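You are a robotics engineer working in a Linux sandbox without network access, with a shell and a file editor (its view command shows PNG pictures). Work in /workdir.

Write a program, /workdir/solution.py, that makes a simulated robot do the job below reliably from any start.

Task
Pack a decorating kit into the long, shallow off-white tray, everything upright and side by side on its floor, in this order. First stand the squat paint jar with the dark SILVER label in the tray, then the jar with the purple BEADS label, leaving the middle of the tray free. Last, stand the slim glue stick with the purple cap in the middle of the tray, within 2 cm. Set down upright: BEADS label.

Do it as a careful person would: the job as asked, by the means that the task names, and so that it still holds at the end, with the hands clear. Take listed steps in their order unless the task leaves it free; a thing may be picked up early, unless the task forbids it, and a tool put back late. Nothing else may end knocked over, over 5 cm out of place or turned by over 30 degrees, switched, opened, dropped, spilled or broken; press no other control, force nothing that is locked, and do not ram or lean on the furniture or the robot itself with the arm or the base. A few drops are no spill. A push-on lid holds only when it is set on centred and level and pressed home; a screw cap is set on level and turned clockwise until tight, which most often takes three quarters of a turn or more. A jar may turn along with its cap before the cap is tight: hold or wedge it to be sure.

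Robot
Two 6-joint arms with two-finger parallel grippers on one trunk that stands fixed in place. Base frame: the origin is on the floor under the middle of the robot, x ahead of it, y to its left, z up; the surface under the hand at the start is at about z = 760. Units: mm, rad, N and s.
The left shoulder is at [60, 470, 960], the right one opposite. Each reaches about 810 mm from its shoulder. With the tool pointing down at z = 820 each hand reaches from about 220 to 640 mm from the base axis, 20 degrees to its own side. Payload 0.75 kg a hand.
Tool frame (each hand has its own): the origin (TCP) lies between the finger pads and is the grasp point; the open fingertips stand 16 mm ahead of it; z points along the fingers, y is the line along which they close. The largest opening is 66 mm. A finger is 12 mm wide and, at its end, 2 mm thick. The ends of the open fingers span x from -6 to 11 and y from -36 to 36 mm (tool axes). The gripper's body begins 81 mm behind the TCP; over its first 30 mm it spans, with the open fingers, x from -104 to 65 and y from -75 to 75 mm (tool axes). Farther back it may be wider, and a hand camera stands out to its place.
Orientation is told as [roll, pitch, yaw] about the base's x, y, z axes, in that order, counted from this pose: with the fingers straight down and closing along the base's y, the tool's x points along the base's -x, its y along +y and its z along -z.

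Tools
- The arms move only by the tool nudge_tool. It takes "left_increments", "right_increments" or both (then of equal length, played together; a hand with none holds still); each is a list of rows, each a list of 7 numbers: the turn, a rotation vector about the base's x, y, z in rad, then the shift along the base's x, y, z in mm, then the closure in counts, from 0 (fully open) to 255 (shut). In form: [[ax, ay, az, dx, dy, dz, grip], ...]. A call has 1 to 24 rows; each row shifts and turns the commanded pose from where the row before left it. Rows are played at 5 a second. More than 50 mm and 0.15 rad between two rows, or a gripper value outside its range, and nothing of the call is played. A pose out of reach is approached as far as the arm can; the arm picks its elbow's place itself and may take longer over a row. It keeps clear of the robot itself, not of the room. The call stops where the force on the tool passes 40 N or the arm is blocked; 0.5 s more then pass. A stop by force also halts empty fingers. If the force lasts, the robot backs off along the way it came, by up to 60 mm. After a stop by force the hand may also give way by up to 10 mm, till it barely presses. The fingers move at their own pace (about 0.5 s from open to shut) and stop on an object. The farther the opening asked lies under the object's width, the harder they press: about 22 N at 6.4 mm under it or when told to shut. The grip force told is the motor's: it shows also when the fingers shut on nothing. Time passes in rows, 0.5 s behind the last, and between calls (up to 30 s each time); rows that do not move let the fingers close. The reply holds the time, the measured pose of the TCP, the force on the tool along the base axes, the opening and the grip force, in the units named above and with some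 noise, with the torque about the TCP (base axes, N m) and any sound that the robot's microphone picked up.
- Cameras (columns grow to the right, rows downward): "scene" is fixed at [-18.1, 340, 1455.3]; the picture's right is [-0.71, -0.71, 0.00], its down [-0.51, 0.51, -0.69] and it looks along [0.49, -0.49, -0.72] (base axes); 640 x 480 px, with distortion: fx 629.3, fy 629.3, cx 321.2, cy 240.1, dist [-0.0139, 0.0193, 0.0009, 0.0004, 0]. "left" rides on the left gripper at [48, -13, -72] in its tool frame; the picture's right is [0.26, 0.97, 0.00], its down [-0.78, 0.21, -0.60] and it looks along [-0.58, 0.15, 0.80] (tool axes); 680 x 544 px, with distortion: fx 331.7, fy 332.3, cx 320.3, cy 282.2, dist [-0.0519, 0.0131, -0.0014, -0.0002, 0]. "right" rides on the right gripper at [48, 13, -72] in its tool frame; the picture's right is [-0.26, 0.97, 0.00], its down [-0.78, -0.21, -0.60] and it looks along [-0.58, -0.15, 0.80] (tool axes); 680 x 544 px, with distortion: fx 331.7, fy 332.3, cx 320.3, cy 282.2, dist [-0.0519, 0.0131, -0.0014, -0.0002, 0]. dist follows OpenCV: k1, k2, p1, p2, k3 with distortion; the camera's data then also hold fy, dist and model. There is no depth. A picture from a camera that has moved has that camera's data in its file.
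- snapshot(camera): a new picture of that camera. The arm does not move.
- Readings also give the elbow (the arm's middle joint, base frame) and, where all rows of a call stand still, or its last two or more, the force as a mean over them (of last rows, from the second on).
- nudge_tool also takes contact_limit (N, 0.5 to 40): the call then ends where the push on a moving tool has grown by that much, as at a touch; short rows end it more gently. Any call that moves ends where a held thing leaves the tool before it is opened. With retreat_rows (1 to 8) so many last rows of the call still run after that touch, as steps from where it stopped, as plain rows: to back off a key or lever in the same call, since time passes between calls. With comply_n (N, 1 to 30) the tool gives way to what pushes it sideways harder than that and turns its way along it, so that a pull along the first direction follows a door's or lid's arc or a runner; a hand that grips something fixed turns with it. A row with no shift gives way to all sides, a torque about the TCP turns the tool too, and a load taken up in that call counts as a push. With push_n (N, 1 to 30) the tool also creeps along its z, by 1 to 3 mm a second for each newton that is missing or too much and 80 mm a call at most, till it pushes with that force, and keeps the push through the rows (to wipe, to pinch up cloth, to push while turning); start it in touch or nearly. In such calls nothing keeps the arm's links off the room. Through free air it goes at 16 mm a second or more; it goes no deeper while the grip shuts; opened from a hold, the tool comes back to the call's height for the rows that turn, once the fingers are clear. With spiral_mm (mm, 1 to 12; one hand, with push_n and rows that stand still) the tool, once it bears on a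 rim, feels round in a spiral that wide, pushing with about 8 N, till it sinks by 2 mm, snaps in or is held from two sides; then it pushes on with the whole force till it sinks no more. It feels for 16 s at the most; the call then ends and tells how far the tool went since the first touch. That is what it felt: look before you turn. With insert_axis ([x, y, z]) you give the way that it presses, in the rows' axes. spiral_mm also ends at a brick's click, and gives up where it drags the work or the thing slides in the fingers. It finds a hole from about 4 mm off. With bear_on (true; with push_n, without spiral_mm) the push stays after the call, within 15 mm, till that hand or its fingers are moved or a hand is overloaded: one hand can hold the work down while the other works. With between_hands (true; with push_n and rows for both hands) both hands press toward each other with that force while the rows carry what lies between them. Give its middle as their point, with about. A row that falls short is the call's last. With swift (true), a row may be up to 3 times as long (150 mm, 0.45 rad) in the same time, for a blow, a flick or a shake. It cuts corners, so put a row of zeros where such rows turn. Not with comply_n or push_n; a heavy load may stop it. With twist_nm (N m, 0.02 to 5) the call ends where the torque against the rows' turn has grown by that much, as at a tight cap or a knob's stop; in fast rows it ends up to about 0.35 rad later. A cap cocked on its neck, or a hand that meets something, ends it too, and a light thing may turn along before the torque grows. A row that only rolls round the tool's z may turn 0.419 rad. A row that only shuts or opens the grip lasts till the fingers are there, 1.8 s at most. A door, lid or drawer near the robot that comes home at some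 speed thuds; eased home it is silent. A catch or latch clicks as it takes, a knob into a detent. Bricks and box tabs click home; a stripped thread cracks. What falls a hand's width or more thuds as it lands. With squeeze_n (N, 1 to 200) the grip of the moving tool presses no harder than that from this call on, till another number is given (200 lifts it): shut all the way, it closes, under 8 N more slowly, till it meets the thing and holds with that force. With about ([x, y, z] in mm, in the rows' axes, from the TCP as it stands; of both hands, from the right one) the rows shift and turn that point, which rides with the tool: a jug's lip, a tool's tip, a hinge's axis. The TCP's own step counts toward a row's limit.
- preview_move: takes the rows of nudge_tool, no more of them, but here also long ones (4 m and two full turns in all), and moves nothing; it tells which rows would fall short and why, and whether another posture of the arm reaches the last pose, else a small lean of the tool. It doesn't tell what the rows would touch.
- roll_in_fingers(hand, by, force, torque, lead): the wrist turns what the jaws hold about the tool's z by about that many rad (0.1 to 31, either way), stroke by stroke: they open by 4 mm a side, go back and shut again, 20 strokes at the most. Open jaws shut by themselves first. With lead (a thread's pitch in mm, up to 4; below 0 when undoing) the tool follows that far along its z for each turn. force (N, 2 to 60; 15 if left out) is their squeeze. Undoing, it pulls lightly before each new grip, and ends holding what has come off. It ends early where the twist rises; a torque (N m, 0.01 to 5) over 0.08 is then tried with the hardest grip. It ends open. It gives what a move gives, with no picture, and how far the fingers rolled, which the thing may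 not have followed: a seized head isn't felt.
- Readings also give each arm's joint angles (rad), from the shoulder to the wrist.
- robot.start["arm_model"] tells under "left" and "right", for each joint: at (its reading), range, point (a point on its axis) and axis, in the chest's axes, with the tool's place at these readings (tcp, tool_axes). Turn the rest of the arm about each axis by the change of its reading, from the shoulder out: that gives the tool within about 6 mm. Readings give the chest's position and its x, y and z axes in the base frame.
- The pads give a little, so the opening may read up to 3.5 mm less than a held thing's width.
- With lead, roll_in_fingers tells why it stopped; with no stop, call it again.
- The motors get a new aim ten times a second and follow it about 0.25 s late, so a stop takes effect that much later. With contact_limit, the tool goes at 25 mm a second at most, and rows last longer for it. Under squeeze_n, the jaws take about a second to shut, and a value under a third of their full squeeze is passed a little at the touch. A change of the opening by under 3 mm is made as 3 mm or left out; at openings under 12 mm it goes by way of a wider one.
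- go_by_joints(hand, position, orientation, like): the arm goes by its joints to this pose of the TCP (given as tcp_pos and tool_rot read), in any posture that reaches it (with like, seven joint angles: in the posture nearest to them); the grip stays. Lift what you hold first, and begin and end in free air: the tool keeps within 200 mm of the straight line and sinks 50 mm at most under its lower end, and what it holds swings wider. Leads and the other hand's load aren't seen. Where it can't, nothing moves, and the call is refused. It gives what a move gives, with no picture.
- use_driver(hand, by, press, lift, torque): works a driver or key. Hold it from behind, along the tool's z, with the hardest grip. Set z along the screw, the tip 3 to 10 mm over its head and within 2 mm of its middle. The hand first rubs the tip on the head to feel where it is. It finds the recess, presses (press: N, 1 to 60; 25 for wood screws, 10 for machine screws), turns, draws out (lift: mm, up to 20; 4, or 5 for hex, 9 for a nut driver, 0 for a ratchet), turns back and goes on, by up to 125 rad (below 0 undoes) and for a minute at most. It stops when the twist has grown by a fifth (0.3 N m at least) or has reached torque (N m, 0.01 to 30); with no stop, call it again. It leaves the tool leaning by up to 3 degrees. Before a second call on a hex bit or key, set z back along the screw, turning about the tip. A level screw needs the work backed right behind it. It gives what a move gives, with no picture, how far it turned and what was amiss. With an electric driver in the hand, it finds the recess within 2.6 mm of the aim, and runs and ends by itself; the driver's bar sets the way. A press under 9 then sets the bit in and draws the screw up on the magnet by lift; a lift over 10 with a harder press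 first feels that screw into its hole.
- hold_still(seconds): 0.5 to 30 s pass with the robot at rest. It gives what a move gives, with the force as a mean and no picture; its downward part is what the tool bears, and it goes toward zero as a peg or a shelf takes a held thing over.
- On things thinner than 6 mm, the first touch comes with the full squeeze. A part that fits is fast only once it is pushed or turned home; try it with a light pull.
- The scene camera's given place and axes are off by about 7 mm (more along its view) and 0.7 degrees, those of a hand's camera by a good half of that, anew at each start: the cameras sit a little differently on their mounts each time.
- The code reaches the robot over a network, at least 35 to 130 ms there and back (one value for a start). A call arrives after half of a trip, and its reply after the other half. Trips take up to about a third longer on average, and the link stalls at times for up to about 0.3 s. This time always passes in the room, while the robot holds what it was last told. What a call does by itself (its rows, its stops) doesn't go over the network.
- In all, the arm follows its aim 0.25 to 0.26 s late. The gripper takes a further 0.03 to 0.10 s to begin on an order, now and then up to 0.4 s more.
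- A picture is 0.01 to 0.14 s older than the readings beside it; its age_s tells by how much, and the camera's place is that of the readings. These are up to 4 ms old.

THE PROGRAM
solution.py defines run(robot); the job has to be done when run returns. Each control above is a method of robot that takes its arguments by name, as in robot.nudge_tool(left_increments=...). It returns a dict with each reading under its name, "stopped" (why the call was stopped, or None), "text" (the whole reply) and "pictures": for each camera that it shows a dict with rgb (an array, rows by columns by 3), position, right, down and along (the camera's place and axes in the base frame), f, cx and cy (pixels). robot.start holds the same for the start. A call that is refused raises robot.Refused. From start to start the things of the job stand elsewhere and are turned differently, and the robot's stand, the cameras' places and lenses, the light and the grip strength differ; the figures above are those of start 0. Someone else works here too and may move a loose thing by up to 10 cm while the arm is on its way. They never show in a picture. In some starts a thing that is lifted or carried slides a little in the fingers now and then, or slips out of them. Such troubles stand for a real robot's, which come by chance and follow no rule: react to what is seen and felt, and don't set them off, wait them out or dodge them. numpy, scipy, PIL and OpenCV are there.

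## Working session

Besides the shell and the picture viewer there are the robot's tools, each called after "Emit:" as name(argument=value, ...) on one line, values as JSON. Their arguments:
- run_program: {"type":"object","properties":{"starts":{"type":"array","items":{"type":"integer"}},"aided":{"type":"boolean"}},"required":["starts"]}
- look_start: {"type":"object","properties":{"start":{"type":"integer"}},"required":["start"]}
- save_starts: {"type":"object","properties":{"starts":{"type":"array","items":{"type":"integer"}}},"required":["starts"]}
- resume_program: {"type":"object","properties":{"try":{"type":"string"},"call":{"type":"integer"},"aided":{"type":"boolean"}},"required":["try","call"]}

Start 0 reads:
t: 0.0
left_tcp_pos: [362.6, 208.0, 996.9]
left_tool_rot: [0.007, 0.009, -0.002]
left_force: [0.7, -0.9, 1.0]
left_torque: [0.0, -0.02, -0.01]
left_finger_gap: 66.1
left_grip_force: 0.0
left_joint angles: [0.714, 0.161, 0.0, 1.578, 0.002, 1.415, 0.712]
left_elbow: [141.2, 400.0, 1247.0]
right_tcp_pos: [342.2, -92.1, 1023.5]
right_tool_rot: [-0.014, 0.011, 0.0]
right_force: [-0.1, 0.5, 1.0]
right_torque: [-0.03, -0.02, 0.01]
right_finger_gap: 66.1
right_grip_force: 0.0
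right_joint angles: [0.93, 0.415, 0.0, 1.112, 0.002, 1.632, 0.929]
right_elbow: [164.9, -328.9, 1210.0]
chest position: [0.0, -0.1, 960.0]
chest axes: [[1.0, -0.0002, 0.0], [0.0002, 1.0, 0.0], [0.0, 0.0, 1.0]]
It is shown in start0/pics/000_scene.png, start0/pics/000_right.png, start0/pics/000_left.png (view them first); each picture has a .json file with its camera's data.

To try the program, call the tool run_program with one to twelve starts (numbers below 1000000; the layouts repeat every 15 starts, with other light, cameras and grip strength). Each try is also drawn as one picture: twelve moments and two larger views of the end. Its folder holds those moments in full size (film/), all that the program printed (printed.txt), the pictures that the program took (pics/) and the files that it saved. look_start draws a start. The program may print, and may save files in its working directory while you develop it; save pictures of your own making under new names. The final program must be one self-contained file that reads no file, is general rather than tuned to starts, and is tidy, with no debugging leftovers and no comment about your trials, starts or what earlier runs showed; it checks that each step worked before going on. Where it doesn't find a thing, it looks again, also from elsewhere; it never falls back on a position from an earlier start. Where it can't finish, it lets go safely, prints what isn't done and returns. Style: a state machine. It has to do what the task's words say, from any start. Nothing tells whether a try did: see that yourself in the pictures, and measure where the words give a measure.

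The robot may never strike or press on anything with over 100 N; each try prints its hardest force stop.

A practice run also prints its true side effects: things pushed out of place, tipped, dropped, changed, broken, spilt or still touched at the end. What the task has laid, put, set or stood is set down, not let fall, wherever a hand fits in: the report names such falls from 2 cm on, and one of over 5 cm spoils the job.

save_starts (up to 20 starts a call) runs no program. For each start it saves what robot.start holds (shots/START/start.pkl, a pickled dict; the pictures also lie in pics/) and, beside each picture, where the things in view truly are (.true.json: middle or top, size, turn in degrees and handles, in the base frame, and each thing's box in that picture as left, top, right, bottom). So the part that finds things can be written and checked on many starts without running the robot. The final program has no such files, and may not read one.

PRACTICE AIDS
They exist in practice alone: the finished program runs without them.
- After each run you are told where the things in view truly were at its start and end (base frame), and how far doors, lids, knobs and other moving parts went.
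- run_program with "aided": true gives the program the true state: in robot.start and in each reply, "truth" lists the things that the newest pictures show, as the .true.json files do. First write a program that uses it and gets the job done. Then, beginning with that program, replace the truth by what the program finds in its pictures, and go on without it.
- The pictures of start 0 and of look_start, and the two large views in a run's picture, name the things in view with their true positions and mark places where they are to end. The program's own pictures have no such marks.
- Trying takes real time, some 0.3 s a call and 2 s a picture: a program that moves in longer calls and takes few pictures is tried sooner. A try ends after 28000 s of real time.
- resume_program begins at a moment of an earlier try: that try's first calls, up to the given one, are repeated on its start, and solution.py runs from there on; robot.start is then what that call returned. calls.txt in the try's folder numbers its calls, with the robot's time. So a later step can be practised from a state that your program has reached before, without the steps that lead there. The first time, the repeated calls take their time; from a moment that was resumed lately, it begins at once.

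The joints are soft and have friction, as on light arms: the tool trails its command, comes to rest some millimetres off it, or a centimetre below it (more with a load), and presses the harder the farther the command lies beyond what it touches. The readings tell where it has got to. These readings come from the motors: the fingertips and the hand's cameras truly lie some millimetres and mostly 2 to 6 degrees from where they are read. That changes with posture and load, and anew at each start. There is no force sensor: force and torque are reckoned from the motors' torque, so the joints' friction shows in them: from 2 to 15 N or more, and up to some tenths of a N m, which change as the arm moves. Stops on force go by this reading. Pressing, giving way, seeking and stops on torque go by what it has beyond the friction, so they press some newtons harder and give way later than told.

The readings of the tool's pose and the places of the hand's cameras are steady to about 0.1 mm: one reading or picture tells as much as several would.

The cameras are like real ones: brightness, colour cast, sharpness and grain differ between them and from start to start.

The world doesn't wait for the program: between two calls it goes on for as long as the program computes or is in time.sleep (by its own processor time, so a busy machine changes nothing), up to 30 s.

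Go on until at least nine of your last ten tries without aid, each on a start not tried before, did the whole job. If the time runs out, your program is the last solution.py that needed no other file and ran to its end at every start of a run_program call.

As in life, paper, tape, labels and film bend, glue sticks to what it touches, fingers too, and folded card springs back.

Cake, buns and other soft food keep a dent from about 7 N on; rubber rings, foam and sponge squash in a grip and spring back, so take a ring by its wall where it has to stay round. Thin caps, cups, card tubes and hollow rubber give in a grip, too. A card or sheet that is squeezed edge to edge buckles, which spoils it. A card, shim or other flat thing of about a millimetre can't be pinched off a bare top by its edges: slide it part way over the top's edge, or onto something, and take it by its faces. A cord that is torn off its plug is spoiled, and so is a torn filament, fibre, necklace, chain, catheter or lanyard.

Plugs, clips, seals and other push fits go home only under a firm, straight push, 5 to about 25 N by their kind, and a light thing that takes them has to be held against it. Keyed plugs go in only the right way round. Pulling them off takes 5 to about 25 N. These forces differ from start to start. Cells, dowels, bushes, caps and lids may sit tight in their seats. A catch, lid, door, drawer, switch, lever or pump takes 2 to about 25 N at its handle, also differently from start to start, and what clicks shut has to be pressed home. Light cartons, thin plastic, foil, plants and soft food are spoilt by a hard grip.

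```bash
cd /workdir; ls -laR . | head -60; nproc; python3 -c "import cv2,scipy,numpy;print(cv2.__version__,scipy.__version__,numpy.__version__)"; cat start0/pics/*.json
```

```text
.:
total 16
drwxr-xr-x  4 agent agent 4096 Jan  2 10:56 .
drwxr-xr-x 22 root  root  4096 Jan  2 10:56 ..
drwxr-xr-x  2 agent agent 4096 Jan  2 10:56 pics
drwxr-xr-x  3 agent agent 4096 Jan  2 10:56 start0

./pics:
total 8
drwxr-xr-x 2 agent agent 4096 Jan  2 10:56 .
drwxr-xr-x 4 agent agent 4096 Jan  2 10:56 ..

./start0:
total 12
drwxr-xr-x 3 agent agent 4096 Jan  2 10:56 .
drwxr-xr-x 4 agent agent 4096 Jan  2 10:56 ..
drwxr-xr-x 2 agent agent 4096 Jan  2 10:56 pics

./start0/pics:
total 1344
drwxr-xr-x 2 agent agent   4096 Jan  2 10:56 .
drwxr-xr-x 3 agent agent   4096 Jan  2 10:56 ..
-rw-r--r-- 1 agent agent    272 Jan  1  1970 000_left.json
-rw-r--r-- 1 agent agent 410608 Jan  1  1970 000_left.png
-rw-r--r-- 1 agent agent    278 Jan  1  1970 000_right.json
-rw-r--r-- 1 agent agent 461223 Jan  1  1970 000_right.png
-rw-r--r-- 1 agent agent    275 Jan  1  1970 000_scene.json
-rw-r--r-- 1 agent agent 478796 Jan  1  1970 000_scene.png
2
4.12.0 1.16.1 2.3.5
{"position": [314.8, 194.1, 1071.4], "right": [-0.2535, 0.9673, 0.011], "down": [0.783, 0.1984, 0.5895], "along": [0.568, 0.158, -0.8077], "f": 331.7, "cx": 320.3, "cy": 282.2, "fy": 332.3, "dist": [-0.0519, 0.0131, -0.0014, -0.0002, 0], "model": "radial", "age_s": 0.101}{"position": [294.3, -78.0, 1097.3], "right": [0.2573, 0.9662, -0.0154], "down": [0.7828, -0.1991, 0.5896], "along": [0.5666, -0.1637, -0.8076], "f": 331.7, "cx": 320.3, "cy": 282.2, "fy": 332.3, "dist": [-0.0519, 0.0131, -0.0014, -0.0002, 0], "model": "radial", "age_s": 0.098}{"position": [-18.1, 340.0, 1455.3], "right": [-0.7055, -0.7087, 0.0], "down": [-0.5117, 0.5094, -0.6918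], "along": [0.4903, -0.4881, -0.7221], "f": 629.3, "cx": 321.2, "cy": 240.1, "fy": 629.3, "dist": [-0.0139, 0.0193, 0.0009, 0.0004, 0], "model": "radial", "age_s": 0.086}
```

View /workdir/start0/pics/000_scene.png

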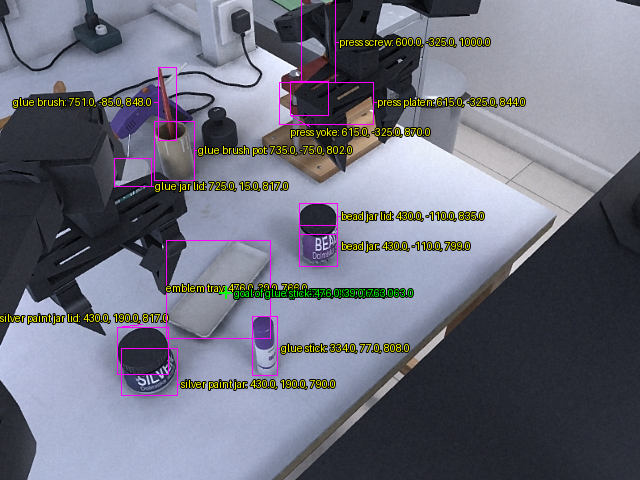

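View /workdir/start0/pics/000_right.png

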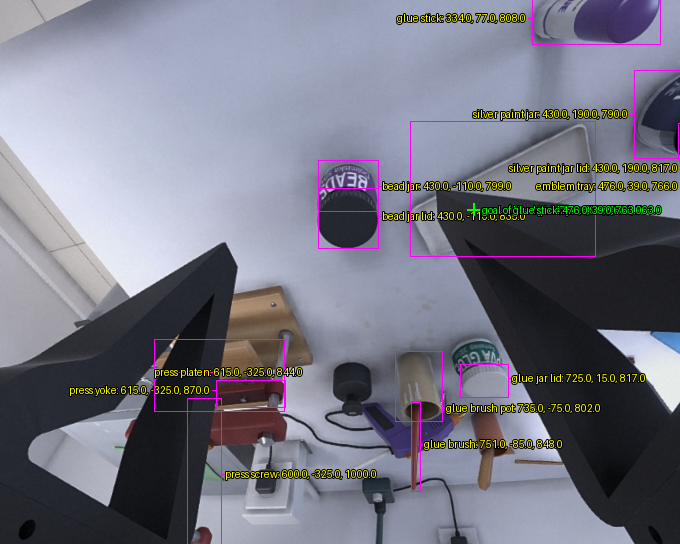

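View /workdir/start0/pics/000_left.png

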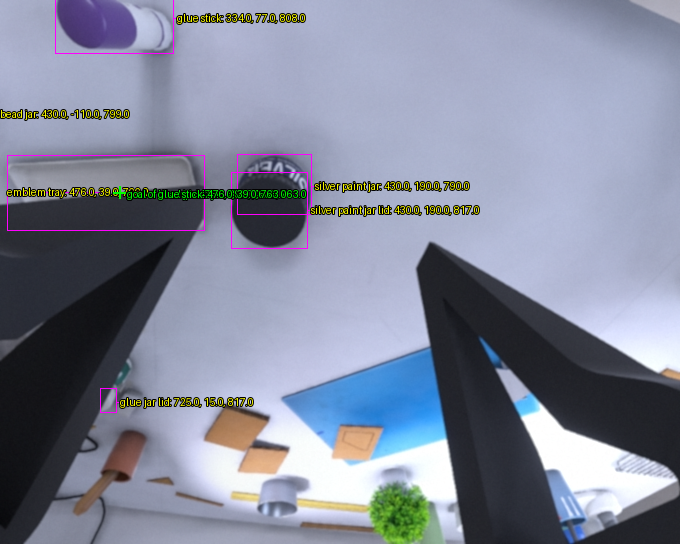

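Emit:
save_starts(starts=[0,1,2,3,4,5,6,7,8,9,10,11,12,13,14,15,16,17,18,19])

```text
shots/0: start.pkl, pics/000_scene.true.json, pics/000_right.true.json, pics/000_left.true.json
shots/1: start.pkl, pics/000_scene.true.json, pics/000_right.true.json, pics/000_left.true.json
shots/2: start.pkl, pics/000_scene.true.json, pics/000_right.true.json, pics/000_left.true.json
shots/3: start.pkl, pics/000_scene.true.json, pics/000_right.true.json, pics/000_left.true.json
shots/4: start.pkl, pics/000_scene.true.json, pics/000_right.true.json, pics/000_left.true.json
shots/5: start.pkl, pics/000_scene.true.json, pics/000_right.true.json, pics/000_left.true.json
shots/6: start.pkl, pics/000_scene.true.json, pics/000_right.true.json, pics/000_left.true.json
shots/7: start.pkl, pics/000_scene.true.json, pics/000_right.true.json, pics/000_left.true.json
shots/8: start.pkl, pics/000_scene.true.json, pics/000_right.true.json, pics/000_left.true.json
shots/9: start.pkl, pics/000_scene.true.json, pics/000_right.true.json, pics/000_left.true.json
shots/10: start.pkl, pics/000_scene.true.json, pics/000_right.true.json, pics/000_left.true.json
shots/11: start.pkl, pics/000_scene.true.json, pics/000_right.true.json, pics/000_left.true.json
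shots/12: start.pkl, pics/000_scene.true.json, pics/000_right.true.json, pics/000_left.true.json
shots/13: start.pkl, pics/000_scene.true.json, pics/000_right.true.json, pics/000_left.true.json
shots/14: start.pkl, pics/000_scene.true.json, pics/000_right.true.json, pics/000_left.true.json
shots/15: start.pkl, pics/000_scene.true.json, pics/000_right.true.json, pics/000_left.true.json
shots/16: start.pkl, pics/000_scene.true.json, pics/000_right.true.json, pics/000_left.true.json
shots/17: start.pkl, pics/000_scene.true.json, pics/000_right.true.json, pics/000_left.true.json
shots/18: start.pkl, pics/000_scene.true.json, pics/000_right.true.json, pics/000_left.true.json
shots/19: start.pkl, pics/000_scene.true.json, pics/000_right.true.json, pics/000_left.true.json
```

```bash
cd /workdir; ls shots/0 shots/0/pics; cat shots/0/pics/000_scene.true.json; echo; python3 -c "
import pickle,pprint
s=pickle.load(open('shots/0/start.pkl','rb'))
for k,v in s.items():
    if k=='pictures':
        for c,p in v.items(): print(c,{a:(b if a!='rgb' else b.shape) for a,b in p.items()})
    else: print(k); pprint.pprint(v,width=200)
"
```

```text
shots/0:
pics
start.pkl

shots/0/pics:
000_left.json
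000_left.png
000_left.true.json
000_right.json
000_right.png
000_right.true.json
000_scene.json
000_scene.png
000_scene.true.json
{"time_s": 0.0, "things": [{"name": "silver paint jar", "centre": [430.0, 190.0, 790.0], "size": [64.0, 64.0, 60.0], "yaw": -90.0, "tilt": 0, "foot_top_z": [760.0, 820.0], "box": [121, 348, 177, 395]}, {"name": "emblem tray", "top": [476.0, 39.0, 763.0], "size": [152.0, 56.0], "yaw": -73.0}, {"name": "bead jar", "centre": [430.0, -110.0, 799.0], "size": [56.0, 56.0, 78.0], "yaw": -90.0, "tilt": 0, "foot_top_z": [760.0, 838.0], "box": [299, 225, 337, 266]}, {"name": "glue stick", "centre": [334.0, 77.0, 808.0], "size": [25.0, 24.0, 97.0], "yaw": -71.0, "tilt": 0, "foot_top_z": [760.0, 857.0], "box": [252, 316, 277, 375]}, {"name": "silver paint jar lid", "centre": [430.0, 190.0, 817.0], "size": [60.0, 59.0, 13.0], "yaw": -90.0, "tilt": 0, "foot_top_z": [810.0, 823.0], "box": [117, 327, 168, 374]}, {"name": "bead jar lid", "centre": [430.0, -110.0, 835.0], "size": [52.0, 52.0, 13.0], "yaw": -90.0, "tilt": 0, "foot_top_z": [828.0, 841.0], "box": [299, 203, 337, 234]}, {"name": "emblem tray", "centre": [476.0, 39.0, 766.0], "size": [170.0, 70.0, 12.0], "yaw": -73.0, "tilt": 0, "foot_top_z": [760.0, 772.0], "box": [166, 240, 270, 338]}, {"name": "press screw", "centre": [600.0, -325.0, 1000.0], "handles": [[550.0, -325.0, 1040.0]], "moves": "turns", "axis": [0.0, 0.0, -1.0], "pivot": [615.0, -325.0, 1005.0], "now": 0.0, "shut_open": [0.0, 1800.0], "box": [301, -2, 335, 82]}, {"name": "press yoke", "centre": [615.0, -325.0, 870.0], "moves": "slides", "axis": [0.0, 0.0, -1.0], "now": 0.0, "shut_open": [0.0, 60.0], "box": [290, 81, 328, 115]}, {"name": "press platen", "centre": [615.0, -325.0, 844.0], "moves": "slides", "axis": [0.0, 0.0, 1.0], "now":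 -0.0, "shut_open": [0.0, 14.0], "box": [279, 82, 373, 124]}, {"name": "glue brush", "centre": [751.0, -85.0, 848.0], "size": [16.0, 10.0, 178.0], "yaw": 60.0, "tilt": 25, "foot_top_z": [765.0, 931.0], "box": [158, 67, 176, 140]}, {"name": "glue jar lid", "centre": [725.0, 15.0, 817.0], "size": [60.0, 59.0, 13.0], "yaw": -80.0, "tilt": 0, "foot_top_z": [810.0, 823.0], "box": [114, 158, 151, 186]}, {"name": "glue brush pot", "centre": [735.0, -75.0, 802.0], "size": [54.0, 54.0, 85.0], "yaw": -90.0, "tilt": 0, "foot_top_z": [760.0, 845.0], "box": [154, 121, 194, 180]}]}
stopped
None
text
('t: 0.0\n'
 'left_tcp_pos: [362.6, 208.0, 996.9]\n'
 'left_tool_rot: [0.007, 0.009, -0.002]\n'
 'left_force: [0.7, -0.9, 1.0]\n'
 'left_torque: [0.0, -0.02, -0.01]\n'
 'left_finger_gap: 66.1\n'
 'left_grip_force: 0.0\n'
 'left_joint angles: [0.714, 0.161, 0.0, 1.578, 0.002, 1.415, 0.712]\n'
 'left_elbow: [141.2, 400.0, 1247.0]\n'
 'right_tcp_pos: [342.2, -92.1, 1023.5]\n'
 'right_tool_rot: [-0.014, 0.011, 0.0]\n'
 'right_force: [-0.1, 0.5, 1.0]\n'
 'right_torque: [-0.03, -0.02, 0.01]\n'
 'right_finger_gap: 66.1\n'
 'right_grip_force: 0.0\n'
 'right_joint angles: [0.93, 0.415, 0.0, 1.112, 0.002, 1.632, 0.929]\n'
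 'right_elbow: [164.9, -328.9, 1210.0]\n'
 'chest position: [0.0, -0.1, 960.0]\n'
 'chest axes: [[1.0, -0.0002, 0.0], [0.0002, 1.0, 0.0], [0.0, 0.0, 1.0]]')
t
0.0
left_tcp_pos
[362.6, 208.0, 996.9]
left_tool_rot
[0.007, 0.009, -0.002]
left_force
[0.7, -0.9, 1.0]
left_torque
[0.0, -0.02, -0.01]
left_finger_gap
66.1
left_grip_force
0.0
left_joint angles
[0.714, 0.161, 0.0, 1.578, 0.002, 1.415, 0.712]
left_elbow
[141.2, 400.0, 1247.0]
right_tcp_pos
[342.2, -92.1, 1023.5]
right_tool_rot
[-0.014, 0.011, 0.0]
right_force
[-0.1, 0.5, 1.0]
right_torque
[-0.03, -0.02, 0.01]
right_finger_gap
66.1
right_grip_force
0.0
right_joint angles
[0.93, 0.415, 0.0, 1.112, 0.002, 1.632, 0.929]
right_elbow
[164.9, -328.9, 1210.0]
chest position
[0.0, -0.1, 960.0]
chest axes
[[1.0, -0.0002, 0.0], [0.0002, 1.0, 0.0], [0.0, 0.0, 1.0]]
scene {'position': array([ -18.1,  340. , 1455.3]), 'right': array([-0.7055, -0.7087,  0.    ]), 'down': array([-0.5117,  0.5094, -0.6918]), 'along': array([ 0.4903, -0.4881, -0.7221]), 'f': 629.3, 'cx': 321.2, 'cy': 240.1, 'fy': 629.3, 'dist': array([-0.0139,  0.0193,  0.0009,  0.0004,  0.    ]), 'model': 'radial', 'age_s': 0.086, 'rgb': (480, 640, 3)}
right {'position': array([ 294.3,  -78. , 1097.3]), 'right': array([ 0.2573,  0.9662, -0.0154]), 'down': array([ 0.7828, -0.1991,  0.5896]), 'along': array([ 0.5666, -0.1637, -0.8076]), 'f': 331.7, 'cx': 320.3, 'cy': 282.2, 'fy': 332.3, 'dist': array([-0.0519,  0.0131, -0.0014, -0.0002,  0.    ]), 'model': 'radial', 'age_s': 0.098, 'rgb': (544, 680, 3)}
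left {'position': array([ 314.8,  194.1, 1071.4]), 'right': array([-0.2535,  0.9673,  0.011 ]), 'down': array([0.783 , 0.1984, 0.5895]), 'along': array([ 0.568 ,  0.158 , -0.8077]), 'f': 331.7, 'cx': 320.3, 'cy': 282.2, 'fy': 332.3, 'dist': array([-0.0519,  0.0131, -0.0014, -0.0002,  0.    ]), 'model': 'radial', 'age_s': 0.101, 'rgb': (544, 680, 3)}
arm_model
{'left': {'at': [0.71332, 0.16057, 0.0, 1.5776, 0.00122, 1.41599, 0.7114],
          'axis': [[0.0, 0.0, -1.0], [0.6544, 0.7562, 0.0], [0.0, 0.0, 0.0], [0.6544, 0.7562, 0.0], [-0.7456, 0.6452, 0.1665], [0.6542, 0.7563, -0.0012], [0.0103, -0.0073, 0.9999]],
          'point': [[60.0, 470.0, -48.0], [60.0, 470.0, 0.0], [60.0, 470.0, 0.0], [140.7, 400.2, 286.6], [289.8, 271.1, 253.3], [364.4, 206.6, 236.7], [363.3, 207.4, 131.9]],
          'range': [[-3.05433, 3.05433], [-1.81514, 1.22173], [0.0, 0.0], [0.03491, 3.10669], [-3.05433, 3.05433], [-1.8326, 2.19911], [-3.05433, 3.05433]],
          'slides': [False, False, False, False, False, False, False],
          'tcp': [362.4, 208.0, 36.9],
          'tool_axes': [[-1.0, 0.001, 0.0095], [0.0011, 1.0, 0.0073], [-0.0095, 0.0073, -0.9999]]},
 'right': {'at': [0.92974, 0.41556, 0.0, 1.11265, 0.00105, 1.63118, 0.92886],
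           'axis': [[0.0, 0.0, 1.0], [-0.8014, 0.5981, 0.0], [0.0, 0.0, 0.0], [-0.8014, 0.5981, 0.0], [0.5975, 0.8007, 0.0426], [-0.8015, 0.598, 0.0011], [-0.0115, -0.0137, -0.9998]],
           'point': [[60.0, -470.0, -48.1], [60.0, -470.0, 0.0], [60.0, -470.0, 0.0], [165.0, -329.3, 250.4], [284.5, -169.1, 258.9], [344.3, -89.0, 263.2], [343.1, -90.5, 158.5]],
           'range': [[-3.05433, 3.05433], [-1.81514, 1.22173], [0.0, 0.0], [0.03491, 3.10669], [-3.05433, 3.05433], [-1.8326, 2.19911], [-3.05433, 3.05433]],
           'slides': [False, False, False, False, False, False, False],
           'tcp': [342.1, -91.8, 63.5],
           'tool_axes': [[-0.9999, 0.0, 0.0108], [-0.0002, 0.9999, -0.0137], [-0.0108, -0.0137, -0.9998]]}}
```

```bash
cd /workdir; python3 -c "
import json,pickle,numpy as np
for i in range(20):
    s=pickle.load(open(f'shots/{i}/start.pkl','rb'))
    T={}
    for c in ['scene','left','right']:
        for t in json.load(open(f'shots/{i}/pics/000_{c}.true.json'))['things']:
            if 'centre' in t: T.setdefault(t['name'],t)
    print('---',i,s['left_tcp_pos'],s['right_tcp_pos'],s['pictures']['scene']['position'],s['pictures']['scene']['along'],s['pictures']['scene']['f'],s['pictures']['left']['f'], s['chest position'])
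    for n in ['silver paint jar','silver paint jar lid','bead jar','bead jar lid','glue stick','emblem tray']:
        t=T.get(n)
        print('  ',n,t and (t['centre'],t['size'],t['yaw'],t['tilt'],t['foot_top_z']))
    print('   others',[ (k,v['centre']) for k,v in T.items() if k not in ['silver paint jar','silver paint jar lid','bead jar','bead jar lid','glue stick','emblem tray']])
"
python3 -c "
import cv2,numpy as np,pickle
ims=[pickle.load(open(f'/workdir/shots/{i}/start.pkl','rb'))['pictures']['scene']['rgb'][:,:,::-1].copy() for i in range(20)]
for i,m in enumerate(ims): cv2.putText(m,str(i),(10,30),0,1,(0,255,255),2)
for k in range(0,18,6):
    cv2.imwrite(f'/tmp/m{k}.png',np.vstack([np.hstack(ims[k:k+3]),np.hstack(ims[k+3:k+6])]))
"
```

```text
--- 0 [362.6, 208.0, 996.9] [342.2, -92.1, 1023.5] [ -18.1  340.  1455.3] [ 0.4903 -0.4881 -0.7221] 629.3 331.7 [0.0, -0.1, 960.0]
   silver paint jar ([430.0, 190.0, 790.0], [64.0, 64.0, 60.0], -90.0, 0, [760.0, 820.0])
   silver paint jar lid ([430.0, 190.0, 817.0], [60.0, 59.0, 13.0], -90.0, 0, [810.0, 823.0])
   bead jar ([430.0, -110.0, 799.0], [56.0, 56.0, 78.0], -90.0, 0, [760.0, 838.0])
   bead jar lid ([430.0, -110.0, 835.0], [52.0, 52.0, 13.0], -90.0, 0, [828.0, 841.0])
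   glue stick ([334.0, 77.0, 808.0], [25.0, 24.0, 97.0], -71.0, 0, [760.0, 857.0])
   emblem tray ([476.0, 39.0, 766.0], [170.0, 70.0, 12.0], -73.0, 0, [760.0, 772.0])
   others [('press screw', [600.0, -325.0, 1000.0]), ('press yoke', [615.0, -325.0, 870.0]), ('press platen', [615.0, -325.0, 844.0]), ('glue brush', [751.0, -85.0, 848.0]), ('glue jar lid', [725.0, 15.0, 817.0]), ('glue brush pot', [735.0, -75.0, 802.0])]
--- 1 [315.5, 161.7, 1055.0] [333.9, -117.5, 1012.7] [ 766.6 -282.9 1473.1] [-0.5443  0.389  -0.7433] 534.0 331.7 [-0.0, 0.1, 959.9]
   silver paint jar ([430.0, 190.0, 790.0], [64.0, 64.0, 60.0], -90.0, 0, [760.0, 820.0])
   silver paint jar lid ([430.0, 190.0, 817.0], [60.0, 59.0, 13.0], -90.0, 0, [810.0, 823.0])
   bead jar ([430.0, -110.0, 799.0], [56.0, 56.0, 78.0], -90.0, 0, [760.0, 838.0])
   bead jar lid ([430.0, -110.0, 835.0], [52.0, 52.0, 13.0], -90.0, 0, [828.0, 841.0])
   glue stick ([366.0, 11.0, 808.0], [25.0, 24.0, 97.0], -1.0, 0, [760.0, 857.0])
   emblem tray ([549.0, 83.0, 766.0], [170.0, 70.0, 12.0], 69.0, 0, [760.0, 772.0])
   others [('press screw', [600.0, -325.0, 1000.0]), ('press yoke', [615.0, -325.0, 870.0]), ('press platen', [615.0, -325.0, 844.0])]
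--- 2 [337.7, 246.3, 1079.8] [342.3, -89.3, 969.9] [ 339.7  717.6 1300.7] [ 0.0063 -0.848  -0.5299] 629.3 331.7 [-0.0, 0.0, 960.0]
   silver paint jar ([430.0, 240.0, 790.0], [64.0, 64.0, 60.0], -90.0, 0, [760.0, 820.0])
   silver paint jar lid ([430.0, 240.0, 817.0], [60.0, 59.0, 13.0], -90.0, 0, [810.0, 823.0])
   bead jar ([430.0, -60.0, 799.0], [56.0, 56.0, 78.0], -90.0, 0, [760.0, 838.0])
   bead jar lid ([430.0, -60.0, 835.0], [52.0, 52.0, 13.0], -90.0, 0, [828.0, 841.0])
   glue stick ([352.0, -34.0, 808.0], [25.0, 24.0, 97.0], 21.0, 0, [760.0, 857.0])
   emblem tray ([512.0, 86.0, 766.0], [170.0, 70.0, 12.0], -162.0, 0, [760.0, 772.0])
   others [('press screw', [600.0, -275.0, 1000.0]), ('press yoke', [615.0, -275.0, 870.0]), ('press platen', [615.0, -275.0, 844.0]), ('glue brush', [751.0, -35.0, 848.0]), ('glue brush pot', [735.0, -25.0, 802.0]), ('glue jar lid', [725.0, 65.0, 817.0]), ('iron weight', [745.0, -125.0, 796.0]), ('glue jar', [725.0, 65.0, 790.0])]
--- 3 [320.6, 150.5, 1062.0] [331.1, -125.3, 1047.1] [ 813.5 -192.6 1450.3] [-0.5718  0.2963 -0.765 ] 604.0 331.7 [0.0, -0.2, 960.0]
   silver paint jar ([430.0, 190.0, 790.0], [64.0, 64.0, 60.0], -90.0, 0, [760.0, 820.0])
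   silver paint jar lid ([430.0, 190.0, 817.0], [60.0, 59.0, 13.0], -90.0, 0, [810.0, 823.0])
   bead jar ([430.0, -110.0, 799.0], [56.0, 56.0, 78.0], -90.0, 0, [760.0, 838.0])
   bead jar lid ([430.0, -110.0, 835.0], [52.0, 52.0, 13.0], -90.0, 0, [828.0, 841.0])
   glue stick ([360.0, 17.0, 808.0], [25.0, 24.0, 97.0], 118.0, 0, [760.0, 857.0])
   emblem tray ([498.0, 34.0, 766.0], [170.0, 70.0, 12.0], -120.0, 0, [760.0, 772.0])
   others [('press screw', [600.0, -325.0, 1000.0]), ('press yoke', [615.0, -325.0, 870.0]), ('press platen', [615.0, -325.0, 844.0])]
--- 4 [358.4, 216.0, 1060.8] [349.5, -56.4, 1021.7] [ 872.3  409.1 1436.8] [-0.5964 -0.4204 -0.6838] 606.9 331.7 [0.0, -0.2, 960.2]
   silver paint jar ([430.0, 240.0, 790.0], [64.0, 64.0, 60.0], -90.0, 0, [760.0, 820.0])
   silver paint jar lid ([430.0, 240.0, 817.0], [60.0, 59.0, 13.0], -90.0, 0, [810.0, 823.0])
   bead jar ([430.0, -60.0, 799.0], [56.0, 56.0, 78.0], -90.0, 0, [760.0, 838.0])
   bead jar lid ([430.0, -60.0, 835.0], [52.0, 52.0, 13.0], -90.0, 0, [828.0, 841.0])
   glue stick ([433.0, 32.0, 808.0], [25.0, 24.0, 97.0], -92.0, 0, [760.0, 857.0])
   emblem tray ([568.0, 122.0, 766.0], [170.0, 70.0, 12.0], -147.0, 0, [760.0, 772.0])
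   others [('press screw', [600.0, -275.0, 1000.0]), ('press yoke', [615.0, -275.0, 870.0]), ('press platen', [615.0, -275.0, 844.0]), ('glue brush', [751.0, -35.0, 848.0]), ('glue jar lid', [725.0, 65.0, 817.0])]
--- 5 [309.2, 173.4, 1094.7] [341.5, -92.6, 1042.9] [ 757.2  480.4 1352.5] [-0.5657 -0.5604 -0.605 ] 629.3 331.7 [0.1, -0.0, 959.9]
   silver paint jar ([430.0, 190.0, 790.0], [64.0, 64.0, 60.0], -90.0, 0, [760.0, 820.0])
   silver paint jar lid ([430.0, 190.0, 817.0], [60.0, 59.0, 13.0], -90.0, 0, [810.0, 823.0])
   bead jar ([430.0, -110.0, 799.0], [56.0, 56.0, 78.0], -90.0, 0, [760.0, 838.0])
   bead jar lid ([430.0, -110.0, 835.0], [52.0, 52.0, 13.0], -90.0, 0, [828.0, 841.0])
   glue stick ([391.0, -32.0, 808.0], [25.0, 24.0, 97.0], -68.0, 0, [760.0, 857.0])
   emblem tray ([495.0, 59.0, 766.0], [170.0, 70.0, 12.0], 175.0, 0, [760.0, 772.0])
   others [('press screw', [600.0, -325.0, 1000.0]), ('press yoke', [615.0, -325.0, 870.0]), ('press platen', [615.0, -325.0, 844.0])]
--- 6 [343.8, 238.0, 1092.2] [343.3, -84.6, 969.6] [ 666.6 -423.7 1401.2] [-0.418   0.6497 -0.6349] 608.1 331.7 [0.1, -0.1, 960.1]
   silver paint jar ([430.0, 240.0, 790.0], [64.0, 64.0, 60.0], -90.0, 0, [760.0, 820.0])
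   silver paint jar lid ([430.0, 240.0, 817.0], [60.0, 59.0, 13.0], -90.0, 0, [810.0, 823.0])
   bead jar ([430.0, -60.0, 799.0], [56.0, 56.0, 78.0], -90.0, 0, [760.0, 838.0])
   bead jar lid ([430.0, -60.0, 835.0], [52.0, 52.0, 13.0], -90.0, 0, [828.0, 841.0])
   glue stick ([420.0, 55.0, 808.0], [25.0, 24.0, 97.0], 4.0, 0, [760.0, 857.0])
   emblem tray ([571.0, 122.0, 766.0], [170.0, 70.0, 12.0], 97.0, 0, [760.0, 772.0])
   others [('press screw', [600.0, -275.0, 1000.0]), ('press yoke', [615.0, -275.0, 870.0]), ('press platen', [615.0, -275.0, 844.0]), ('glue brush', [751.0, -34.0, 848.0]), ('glue brush pot', [735.0, -25.0, 802.0]), ('glue jar lid', [725.0, 65.0, 817.0]), ('iron weight', [745.0, -125.0, 796.0])]
--- 7 [314.9, 276.0, 1086.8] [351.6, -38.0, 969.0] [ 946.9  456.5 1343.5] [-0.7014 -0.418  -0.5774] 629.3 331.7 [0.1, -0.1, 960.1]
   silver paint jar ([430.0, 290.0, 790.0], [64.0, 64.0, 60.0], -90.0, 0, [760.0, 820.0])
   silver paint jar lid ([430.0, 290.0, 817.0], [60.0, 59.0, 13.0], -90.0, 0, [810.0, 823.0])
   bead jar ([430.0, -10.0, 799.0], [56.0, 56.0, 78.0], -90.0, 0, [760.0, 838.0])
   bead jar lid ([430.0, -10.0, 835.0], [52.0, 52.0, 13.0], -90.0, 0, [828.0, 841.0])
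   glue stick ([303.0, 14.0, 808.0], [25.0, 24.0, 97.0], 12.0, 0, [760.0, 857.0])
   emblem tray ([576.0, 141.0, 766.0], [170.0, 70.0, 12.0], 64.0, 0, [760.0, 772.0])
   others [('press screw', [600.0, -225.0, 1000.0]), ('press yoke', [615.0, -225.0, 870.0]), ('press platen', [615.0, -225.0, 844.0]), ('glue brush', [751.0, 16.0, 848.0]), ('glue brush pot', [735.0, 25.0, 802.0]), ('glue jar lid', [725.0, 115.0, 817.0]), ('iron weight', [745.0, -75.0, 796.0]), ('glue jar', [725.0, 115.0, 790.0])]
--- 8 [288.0, -28.0, 968.3] [342.9, -375.7, 1019.8] [-197.  -345.9 1392.8] [ 0.7736  0.198  -0.602 ] 629.3 331.7 [0.1, 0.1, 959.8]
   silver paint jar ([509.0, -170.0, 790.0], [64.0, 64.0, 60.0], -135.0, 0, [760.0, 820.0])
   silver paint jar lid ([509.0, -170.0, 817.0], [60.0, 59.0, 13.0], -135.0, 0, [810.0, 823.0])
   bead jar ([297.0, -382.0, 799.0], [56.0, 56.0, 78.0], -135.0, 0, [760.0, 838.0])
   bead jar lid ([297.0, -382.0, 835.0], [52.0, 52.0, 13.0], -135.0, 0, [828.0, 841.0])
   glue stick ([363.0, -187.0, 808.0], [25.0, 24.0, 97.0], -162.0, 0, [760.0, 857.0])
   emblem tray ([474.0, -318.0, 766.0], [170.0, 70.0, 12.0], 102.0, 0, [760.0, 772.0])
   others [('press yoke', [276.0, -665.0, 870.0]), ('glue brush', [542.0, -591.0, 848.0]), ('glue jar lid', [594.0, -502.0, 817.0]), ('press platen', [276.0, -665.0, 844.0]), ('glue brush pot', [537.0, -573.0, 802.0]), ('glue jar', [594.0, -502.0, 790.0]), ('iron weight', [474.0, -651.0, 796.0]), ('glue gun switch', [598.0, -677.0, 854.0]), ('hot glue gun', [601.0, -672.0, 806.0])]
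--- 9 [325.7, 138.8, 1019.9] [324.4, -142.7, 1043.6] [ 867.9  279.6 1456.6] [-0.6333 -0.2877 -0.7184] 614.9 331.7 [0.1, 0.0, 960.0]
   silver paint jar ([430.0, 190.0, 790.0], [64.0, 64.0, 60.0], -90.0, 0, [760.0, 820.0])
   silver paint jar lid ([430.0, 190.0, 817.0], [60.0, 59.0, 13.0], -90.0, 0, [810.0, 823.0])
   bead jar ([430.0, -110.0, 799.0], [56.0, 56.0, 78.0], -90.0, 0, [760.0, 838.0])
   bead jar lid ([430.0, -110.0, 835.0], [52.0, 52.0, 13.0], -90.0, 0, [828.0, 841.0])
   glue stick ([423.0, -19.0, 808.0], [25.0, 24.0, 97.0], -15.0, 0, [760.0, 857.0])
   emblem tray ([543.0, 23.0, 766.0], [170.0, 70.0, 12.0], -35.0, 0, [760.0, 772.0])
   others [('press screw', [600.0, -325.0, 1000.0]), ('press yoke', [615.0, -325.0, 870.0]), ('press platen', [615.0, -325.0, 844.0])]
--- 10 [430.6, 354.4, 1047.0] [349.1, -59.6, 1018.8] [ 835.  -363.9 1384.7] [-0.5897  0.5305 -0.609 ] 597.5 331.7 [0.0, 0.1, 960.1]
   silver paint jar ([430.0, 240.0, 790.0], [64.0, 64.0, 60.0], -90.0, 0, [760.0, 820.0])
   silver paint jar lid ([430.0, 240.0, 817.0], [60.0, 59.0, 13.0], -90.0, 0, [810.0, 823.0])
   bead jar ([430.0, -60.0, 799.0], [56.0, 56.0, 78.0], -90.0, 0, [760.0, 838.0])
   bead jar lid ([430.0, -60.0, 835.0], [52.0, 52.0, 13.0], -90.0, 0, [828.0, 841.0])
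   glue stick ([470.0, 24.0, 808.0], [25.0, 24.0, 97.0], -27.0, 0, [760.0, 857.0])
   emblem tray ([576.0, 134.0, 766.0], [170.0, 70.0, 12.0], -10.0, 0, [760.0, 772.0])
   others [('press screw', [600.0, -275.0, 1000.0]), ('press yoke', [615.0, -275.0, 870.0]), ('press platen', [615.0, -275.0, 844.0]), ('board clip', [615.0, 614.0, 776.0]), ('clipboard', [710.0, 515.0, 768.0]), ('glue brush', [751.0, -34.0, 848.0]), ('glue jar lid', [725.0, 65.0, 817.0]), ('glue brush pot', [735.0, -25.0, 802.0])]
--- 11 [309.1, 173.5, 1081.8] [275.0, -93.8, 1057.9] [ 522.3 -529.1 1418.1] [-0.228   0.7153 -0.6606] 556.4 331.7 [-0.1, 0.2, 960.1]
   silver paint jar ([430.0, 190.0, 790.0], [64.0, 64.0, 60.0], -90.0, 0, [760.0, 820.0])
   silver paint jar lid ([430.0, 190.0, 817.0], [60.0, 59.0, 13.0], -90.0, 0, [810.0, 823.0])
   bead jar ([430.0, -110.0, 799.0], [56.0, 56.0, 78.0], -90.0, 0, [760.0, 838.0])
   bead jar lid ([430.0, -110.0, 835.0], [52.0, 52.0, 13.0], -90.0, 0, [828.0, 841.0])
   glue stick ([300.0, 78.0, 808.0], [25.0, 24.0, 97.0], -84.0, 0, [760.0, 857.0])
   emblem tray ([553.0, -19.0, 766.0], [170.0, 70.0, 12.0], 60.0, 0, [760.0, 772.0])
   others [('press screw', [600.0, -325.0, 1000.0]), ('press yoke', [615.0, -325.0, 870.0])]
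--- 12 [325.9, 406.5, 1048.9] [289.4, 15.0, 1005.2] [ 805.8 -384.6 1800.4] [-0.3749  0.6529 -0.6581] 629.3 331.7 [-0.1, 0.1, 960.0]
   silver paint jar ([430.0, 790.0, 790.0], [64.0, 64.0, 60.0], -90.0, 0, [760.0, 820.0])
   silver paint jar lid None
   bead jar ([430.0, 490.0, 799.0], [56.0, 56.0, 78.0], -90.0, 0, [760.0, 838.0])
   bead jar lid ([430.0, 490.0, 835.0], [52.0, 52.0, 13.0], -90.0, 0, [828.0, 841.0])
   glue stick ([269.0, 680.0, 808.0], [25.0, 24.0, 97.0], 60.0, 0, [760.0, 857.0])
   emblem tray ([578.0, 636.0, 766.0], [170.0, 70.0, 12.0], 56.0, 0, [760.0, 772.0])
   others [('press screw', [600.0, 275.0, 1000.0]), ('press yoke', [615.0, 275.0, 870.0]), ('press platen', [615.0, 275.0, 844.0])]
--- 13 [371.5, 192.3, 1021.9] [341.0, -93.6, 1018.3] [ 617.3  491.4 1482. ] [-0.354  -0.5804 -0.7333] 629.3 331.7 [0.1, -0.0, 959.8]
   silver paint jar ([430.0, 190.0, 790.0], [64.0, 64.0, 60.0], -90.0, 0, [760.0, 820.0])
   silver paint jar lid ([430.0, 190.0, 817.0], [60.0, 59.0, 13.0], -90.0, 0, [810.0, 823.0])
   bead jar ([430.0, -110.0, 799.0], [56.0, 56.0, 78.0], -90.0, 0, [760.0, 838.0])
   bead jar lid ([430.0, -110.0, 835.0], [52.0, 52.0, 13.0], -90.0, 0, [828.0, 841.0])
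   glue stick ([350.0, 64.0, 808.0], [25.0, 24.0, 97.0], -66.0, 0, [760.0, 857.0])
   emblem tray ([539.0, -1.0, 766.0], [170.0, 70.0, 12.0], -114.0, 0, [760.0, 772.0])
   others [('press screw', [600.0, -325.0, 1000.0]), ('press yoke', [615.0, -325.0, 870.0]), ('press platen', [615.0, -325.0, 844.0]), ('glue jar lid', [725.0, 15.0, 817.0]), ('glue brush', [751.0, -85.0, 848.0])]
--- 14 [263.6, 122.0, 1079.0] [319.9, -153.1, 1057.3] [ 862.9  440.8 1361.7] [-0.6368 -0.5261 -0.5637] 629.3 331.7 [0.1, 0.0, 960.1]
   silver paint jar ([430.0, 190.0, 790.0], [64.0, 64.0, 60.0], -90.0, 0, [760.0, 820.0])
   silver paint jar lid ([430.0, 190.0, 817.0], [60.0, 59.0, 13.0], -90.0, 0, [810.0, 823.0])
   bead jar ([430.0, -110.0, 799.0], [56.0, 56.0, 78.0], -90.0, 0, [760.0, 838.0])
   bead jar lid ([430.0, -110.0, 835.0], [52.0, 52.0, 13.0], -90.0, 0, [828.0, 841.0])
   glue stick ([475.0, 118.0, 808.0], [25.0, 24.0, 97.0], 174.0, 0, [760.0, 857.0])
   emblem tray ([527.0, -77.0, 766.0], [170.0, 70.0, 12.0], -81.0, 0, [760.0, 772.0])
   others [('press screw', [600.0, -325.0, 1000.0]), ('press yoke', [615.0, -325.0, 870.0]), ('press platen', [615.0, -325.0, 844.0])]
--- 15 [351.7, 226.5, 1028.5] [342.2, -89.2, 969.2] [ -21.9  342.9 1455.1] [ 0.5048 -0.4817 -0.7163] 629.3 331.7 [-0.0, 0.1, 960.0]
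   silver paint jar ([430.0, 190.0, 790.0], [64.0, 64.0, 60.0], -90.0, 0, [760.0, 820.0])
   silver paint jar lid ([430.0, 190.0, 817.0], [60.0, 59.0, 13.0], -90.0, 0, [810.0, 823.0])
   bead jar ([430.0, -110.0, 799.0], [56.0, 56.0, 78.0], -90.0, 0, [760.0, 838.0])
   bead jar lid ([430.0, -110.0, 835.0], [52.0, 52.0, 13.0], -90.0, 0, [828.0, 841.0])
   glue stick ([334.0, 77.0, 808.0], [25.0, 24.0, 97.0], -71.0, 0, [760.0, 857.0])
   emblem tray ([476.0, 39.0, 766.0], [170.0, 70.0, 12.0], -73.0, 0, [760.0, 772.0])
   others [('press screw', [600.0, -325.0, 1000.0]), ('press yoke', [615.0, -325.0, 870.0]), ('press platen', [615.0, -325.0, 844.0]), ('glue jar lid', [725.0, 15.0, 817.0]), ('glue brush', [751.0, -84.0, 848.0]), ('glue brush pot', [735.0, -75.0, 802.0]), ('glue jar', [725.0, 15.0, 790.0]), ('iron weight', [745.0, -175.0, 796.0])]
--- 16 [355.8, 220.1, 1059.3] [328.7, -131.4, 1012.3] [ 643.9 -387.3 1471.6] [-0.4022  0.5519 -0.7305] 587.3 331.7 [-0.0, 0.1, 959.8]
   silver paint jar ([430.0, 190.0, 790.0], [64.0, 64.0, 60.0], -90.0, 0, [760.0, 820.0])
   silver paint jar lid ([430.0, 190.0, 817.0], [60.0, 59.0, 13.0], -90.0, 0, [810.0, 823.0])
   bead jar ([430.0, -110.0, 799.0], [56.0, 56.0, 78.0], -90.0, 0, [760.0, 838.0])
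   bead jar lid ([430.0, -110.0, 835.0], [52.0, 52.0, 13.0], -90.0, 0, [828.0, 841.0])
   glue stick ([366.0, 11.0, 808.0], [25.0, 24.0, 97.0], -1.0, 0, [760.0, 857.0])
   emblem tray ([549.0, 83.0, 766.0], [170.0, 70.0, 12.0], 69.0, 0, [760.0, 772.0])
   others [('press screw', [600.0, -325.0, 1000.0]), ('press yoke', [615.0, -325.0, 870.0]), ('press platen', [615.0, -325.0, 844.0])]
--- 17 [343.0, 239.2, 1059.9] [340.9, -95.2, 970.5] [ 702.1 -559.6 1740.6] [-0.3516  0.5679 -0.7442] 629.3 331.7 [0.0, 0.1, 960.1]
   silver paint jar ([430.0, 240.0, 790.0], [64.0, 64.0, 60.0], -90.0, 0, [760.0, 820.0])
   silver paint jar lid ([430.0, 240.0, 817.0], [60.0, 59.0, 13.0], -90.0, 0, [810.0, 823.0])
   bead jar ([430.0, -60.0, 799.0], [56.0, 56.0, 78.0], -90.0, 0, [760.0, 838.0])
   bead jar lid ([430.0, -60.0, 835.0], [52.0, 52.0, 13.0], -90.0, 0, [828.0, 841.0])
   glue stick ([352.0, -34.0, 808.0], [25.0, 24.0, 97.0], 21.0, 0, [760.0, 857.0])
   emblem tray ([512.0, 86.0, 766.0], [170.0, 70.0, 12.0], -162.0, 0, [760.0, 772.0])
   others [('press screw', [600.0, -275.0, 1000.0]), ('press yoke', [615.0, -275.0, 870.0]), ('press platen', [615.0, -275.0, 844.0]), ('glue brush', [751.0, -35.0, 848.0]), ('glue brush pot', [735.0, -25.0, 802.0]), ('glue jar lid', [725.0, 65.0, 817.0]), ('iron weight', [745.0, -125.0, 796.0])]
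--- 18 [262.0, 124.9, 1081.2] [329.4, -128.8, 1031.5] [ 639.6 -293.3 1511.6] [-0.4084  0.4064 -0.8173] 568.4 331.7 [-0.0, 0.0, 960.1]
   silver paint jar ([430.0, 190.0, 790.0], [64.0, 64.0, 60.0], -90.0, 0, [760.0, 820.0])
   silver paint jar lid ([430.0, 190.0, 817.0], [60.0, 59.0, 13.0], -90.0, 0, [810.0, 823.0])
   bead jar ([430.0, -110.0, 799.0], [56.0, 56.0, 78.0], -90.0, 0, [760.0, 838.0])
   bead jar lid ([430.0, -110.0, 835.0], [52.0, 52.0, 13.0], -90.0, 0, [828.0, 841.0])
   glue stick ([360.0, 17.0, 808.0], [25.0, 24.0, 97.0], 118.0, 0, [760.0, 857.0])
   emblem tray ([498.0, 34.0, 766.0], [170.0, 70.0, 12.0], -120.0, 0, [760.0, 772.0])
   others [('press screw', [600.0, -325.0, 1000.0]), ('press yoke', [615.0, -325.0, 870.0]), ('press platen', [615.0, -325.0, 844.0])]
--- 19 [349.9, 228.7, 1032.0] [343.1, -88.0, 1019.5] [ 680.3 -432.2 1415.9] [-0.423   0.6387 -0.6427] 611.4 331.7 [0.0, 0.0, 960.1]
   silver paint jar ([430.0, 240.0, 790.0], [64.0, 64.0, 60.0], -90.0, 0, [760.0, 820.0])
   silver paint jar lid ([430.0, 240.0, 817.0], [60.0, 59.0, 13.0], -90.0, 0, [810.0, 823.0])
   bead jar ([430.0, -60.0, 799.0], [56.0, 56.0, 78.0], -90.0, 0, [760.0, 838.0])
   bead jar lid ([430.0, -60.0, 835.0], [52.0, 52.0, 13.0], -90.0, 0, [828.0, 841.0])
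   glue stick ([433.0, 32.0, 808.0], [25.0, 24.0, 97.0], -92.0, 0, [760.0, 857.0])
   emblem tray ([568.0, 122.0, 766.0], [170.0, 70.0, 12.0], -147.0, 0, [760.0, 772.0])
   others [('press screw', [600.0, -275.0, 1000.0]), ('press yoke', [615.0, -275.0, 870.0]), ('press platen', [615.0, -275.0, 844.0])]
```

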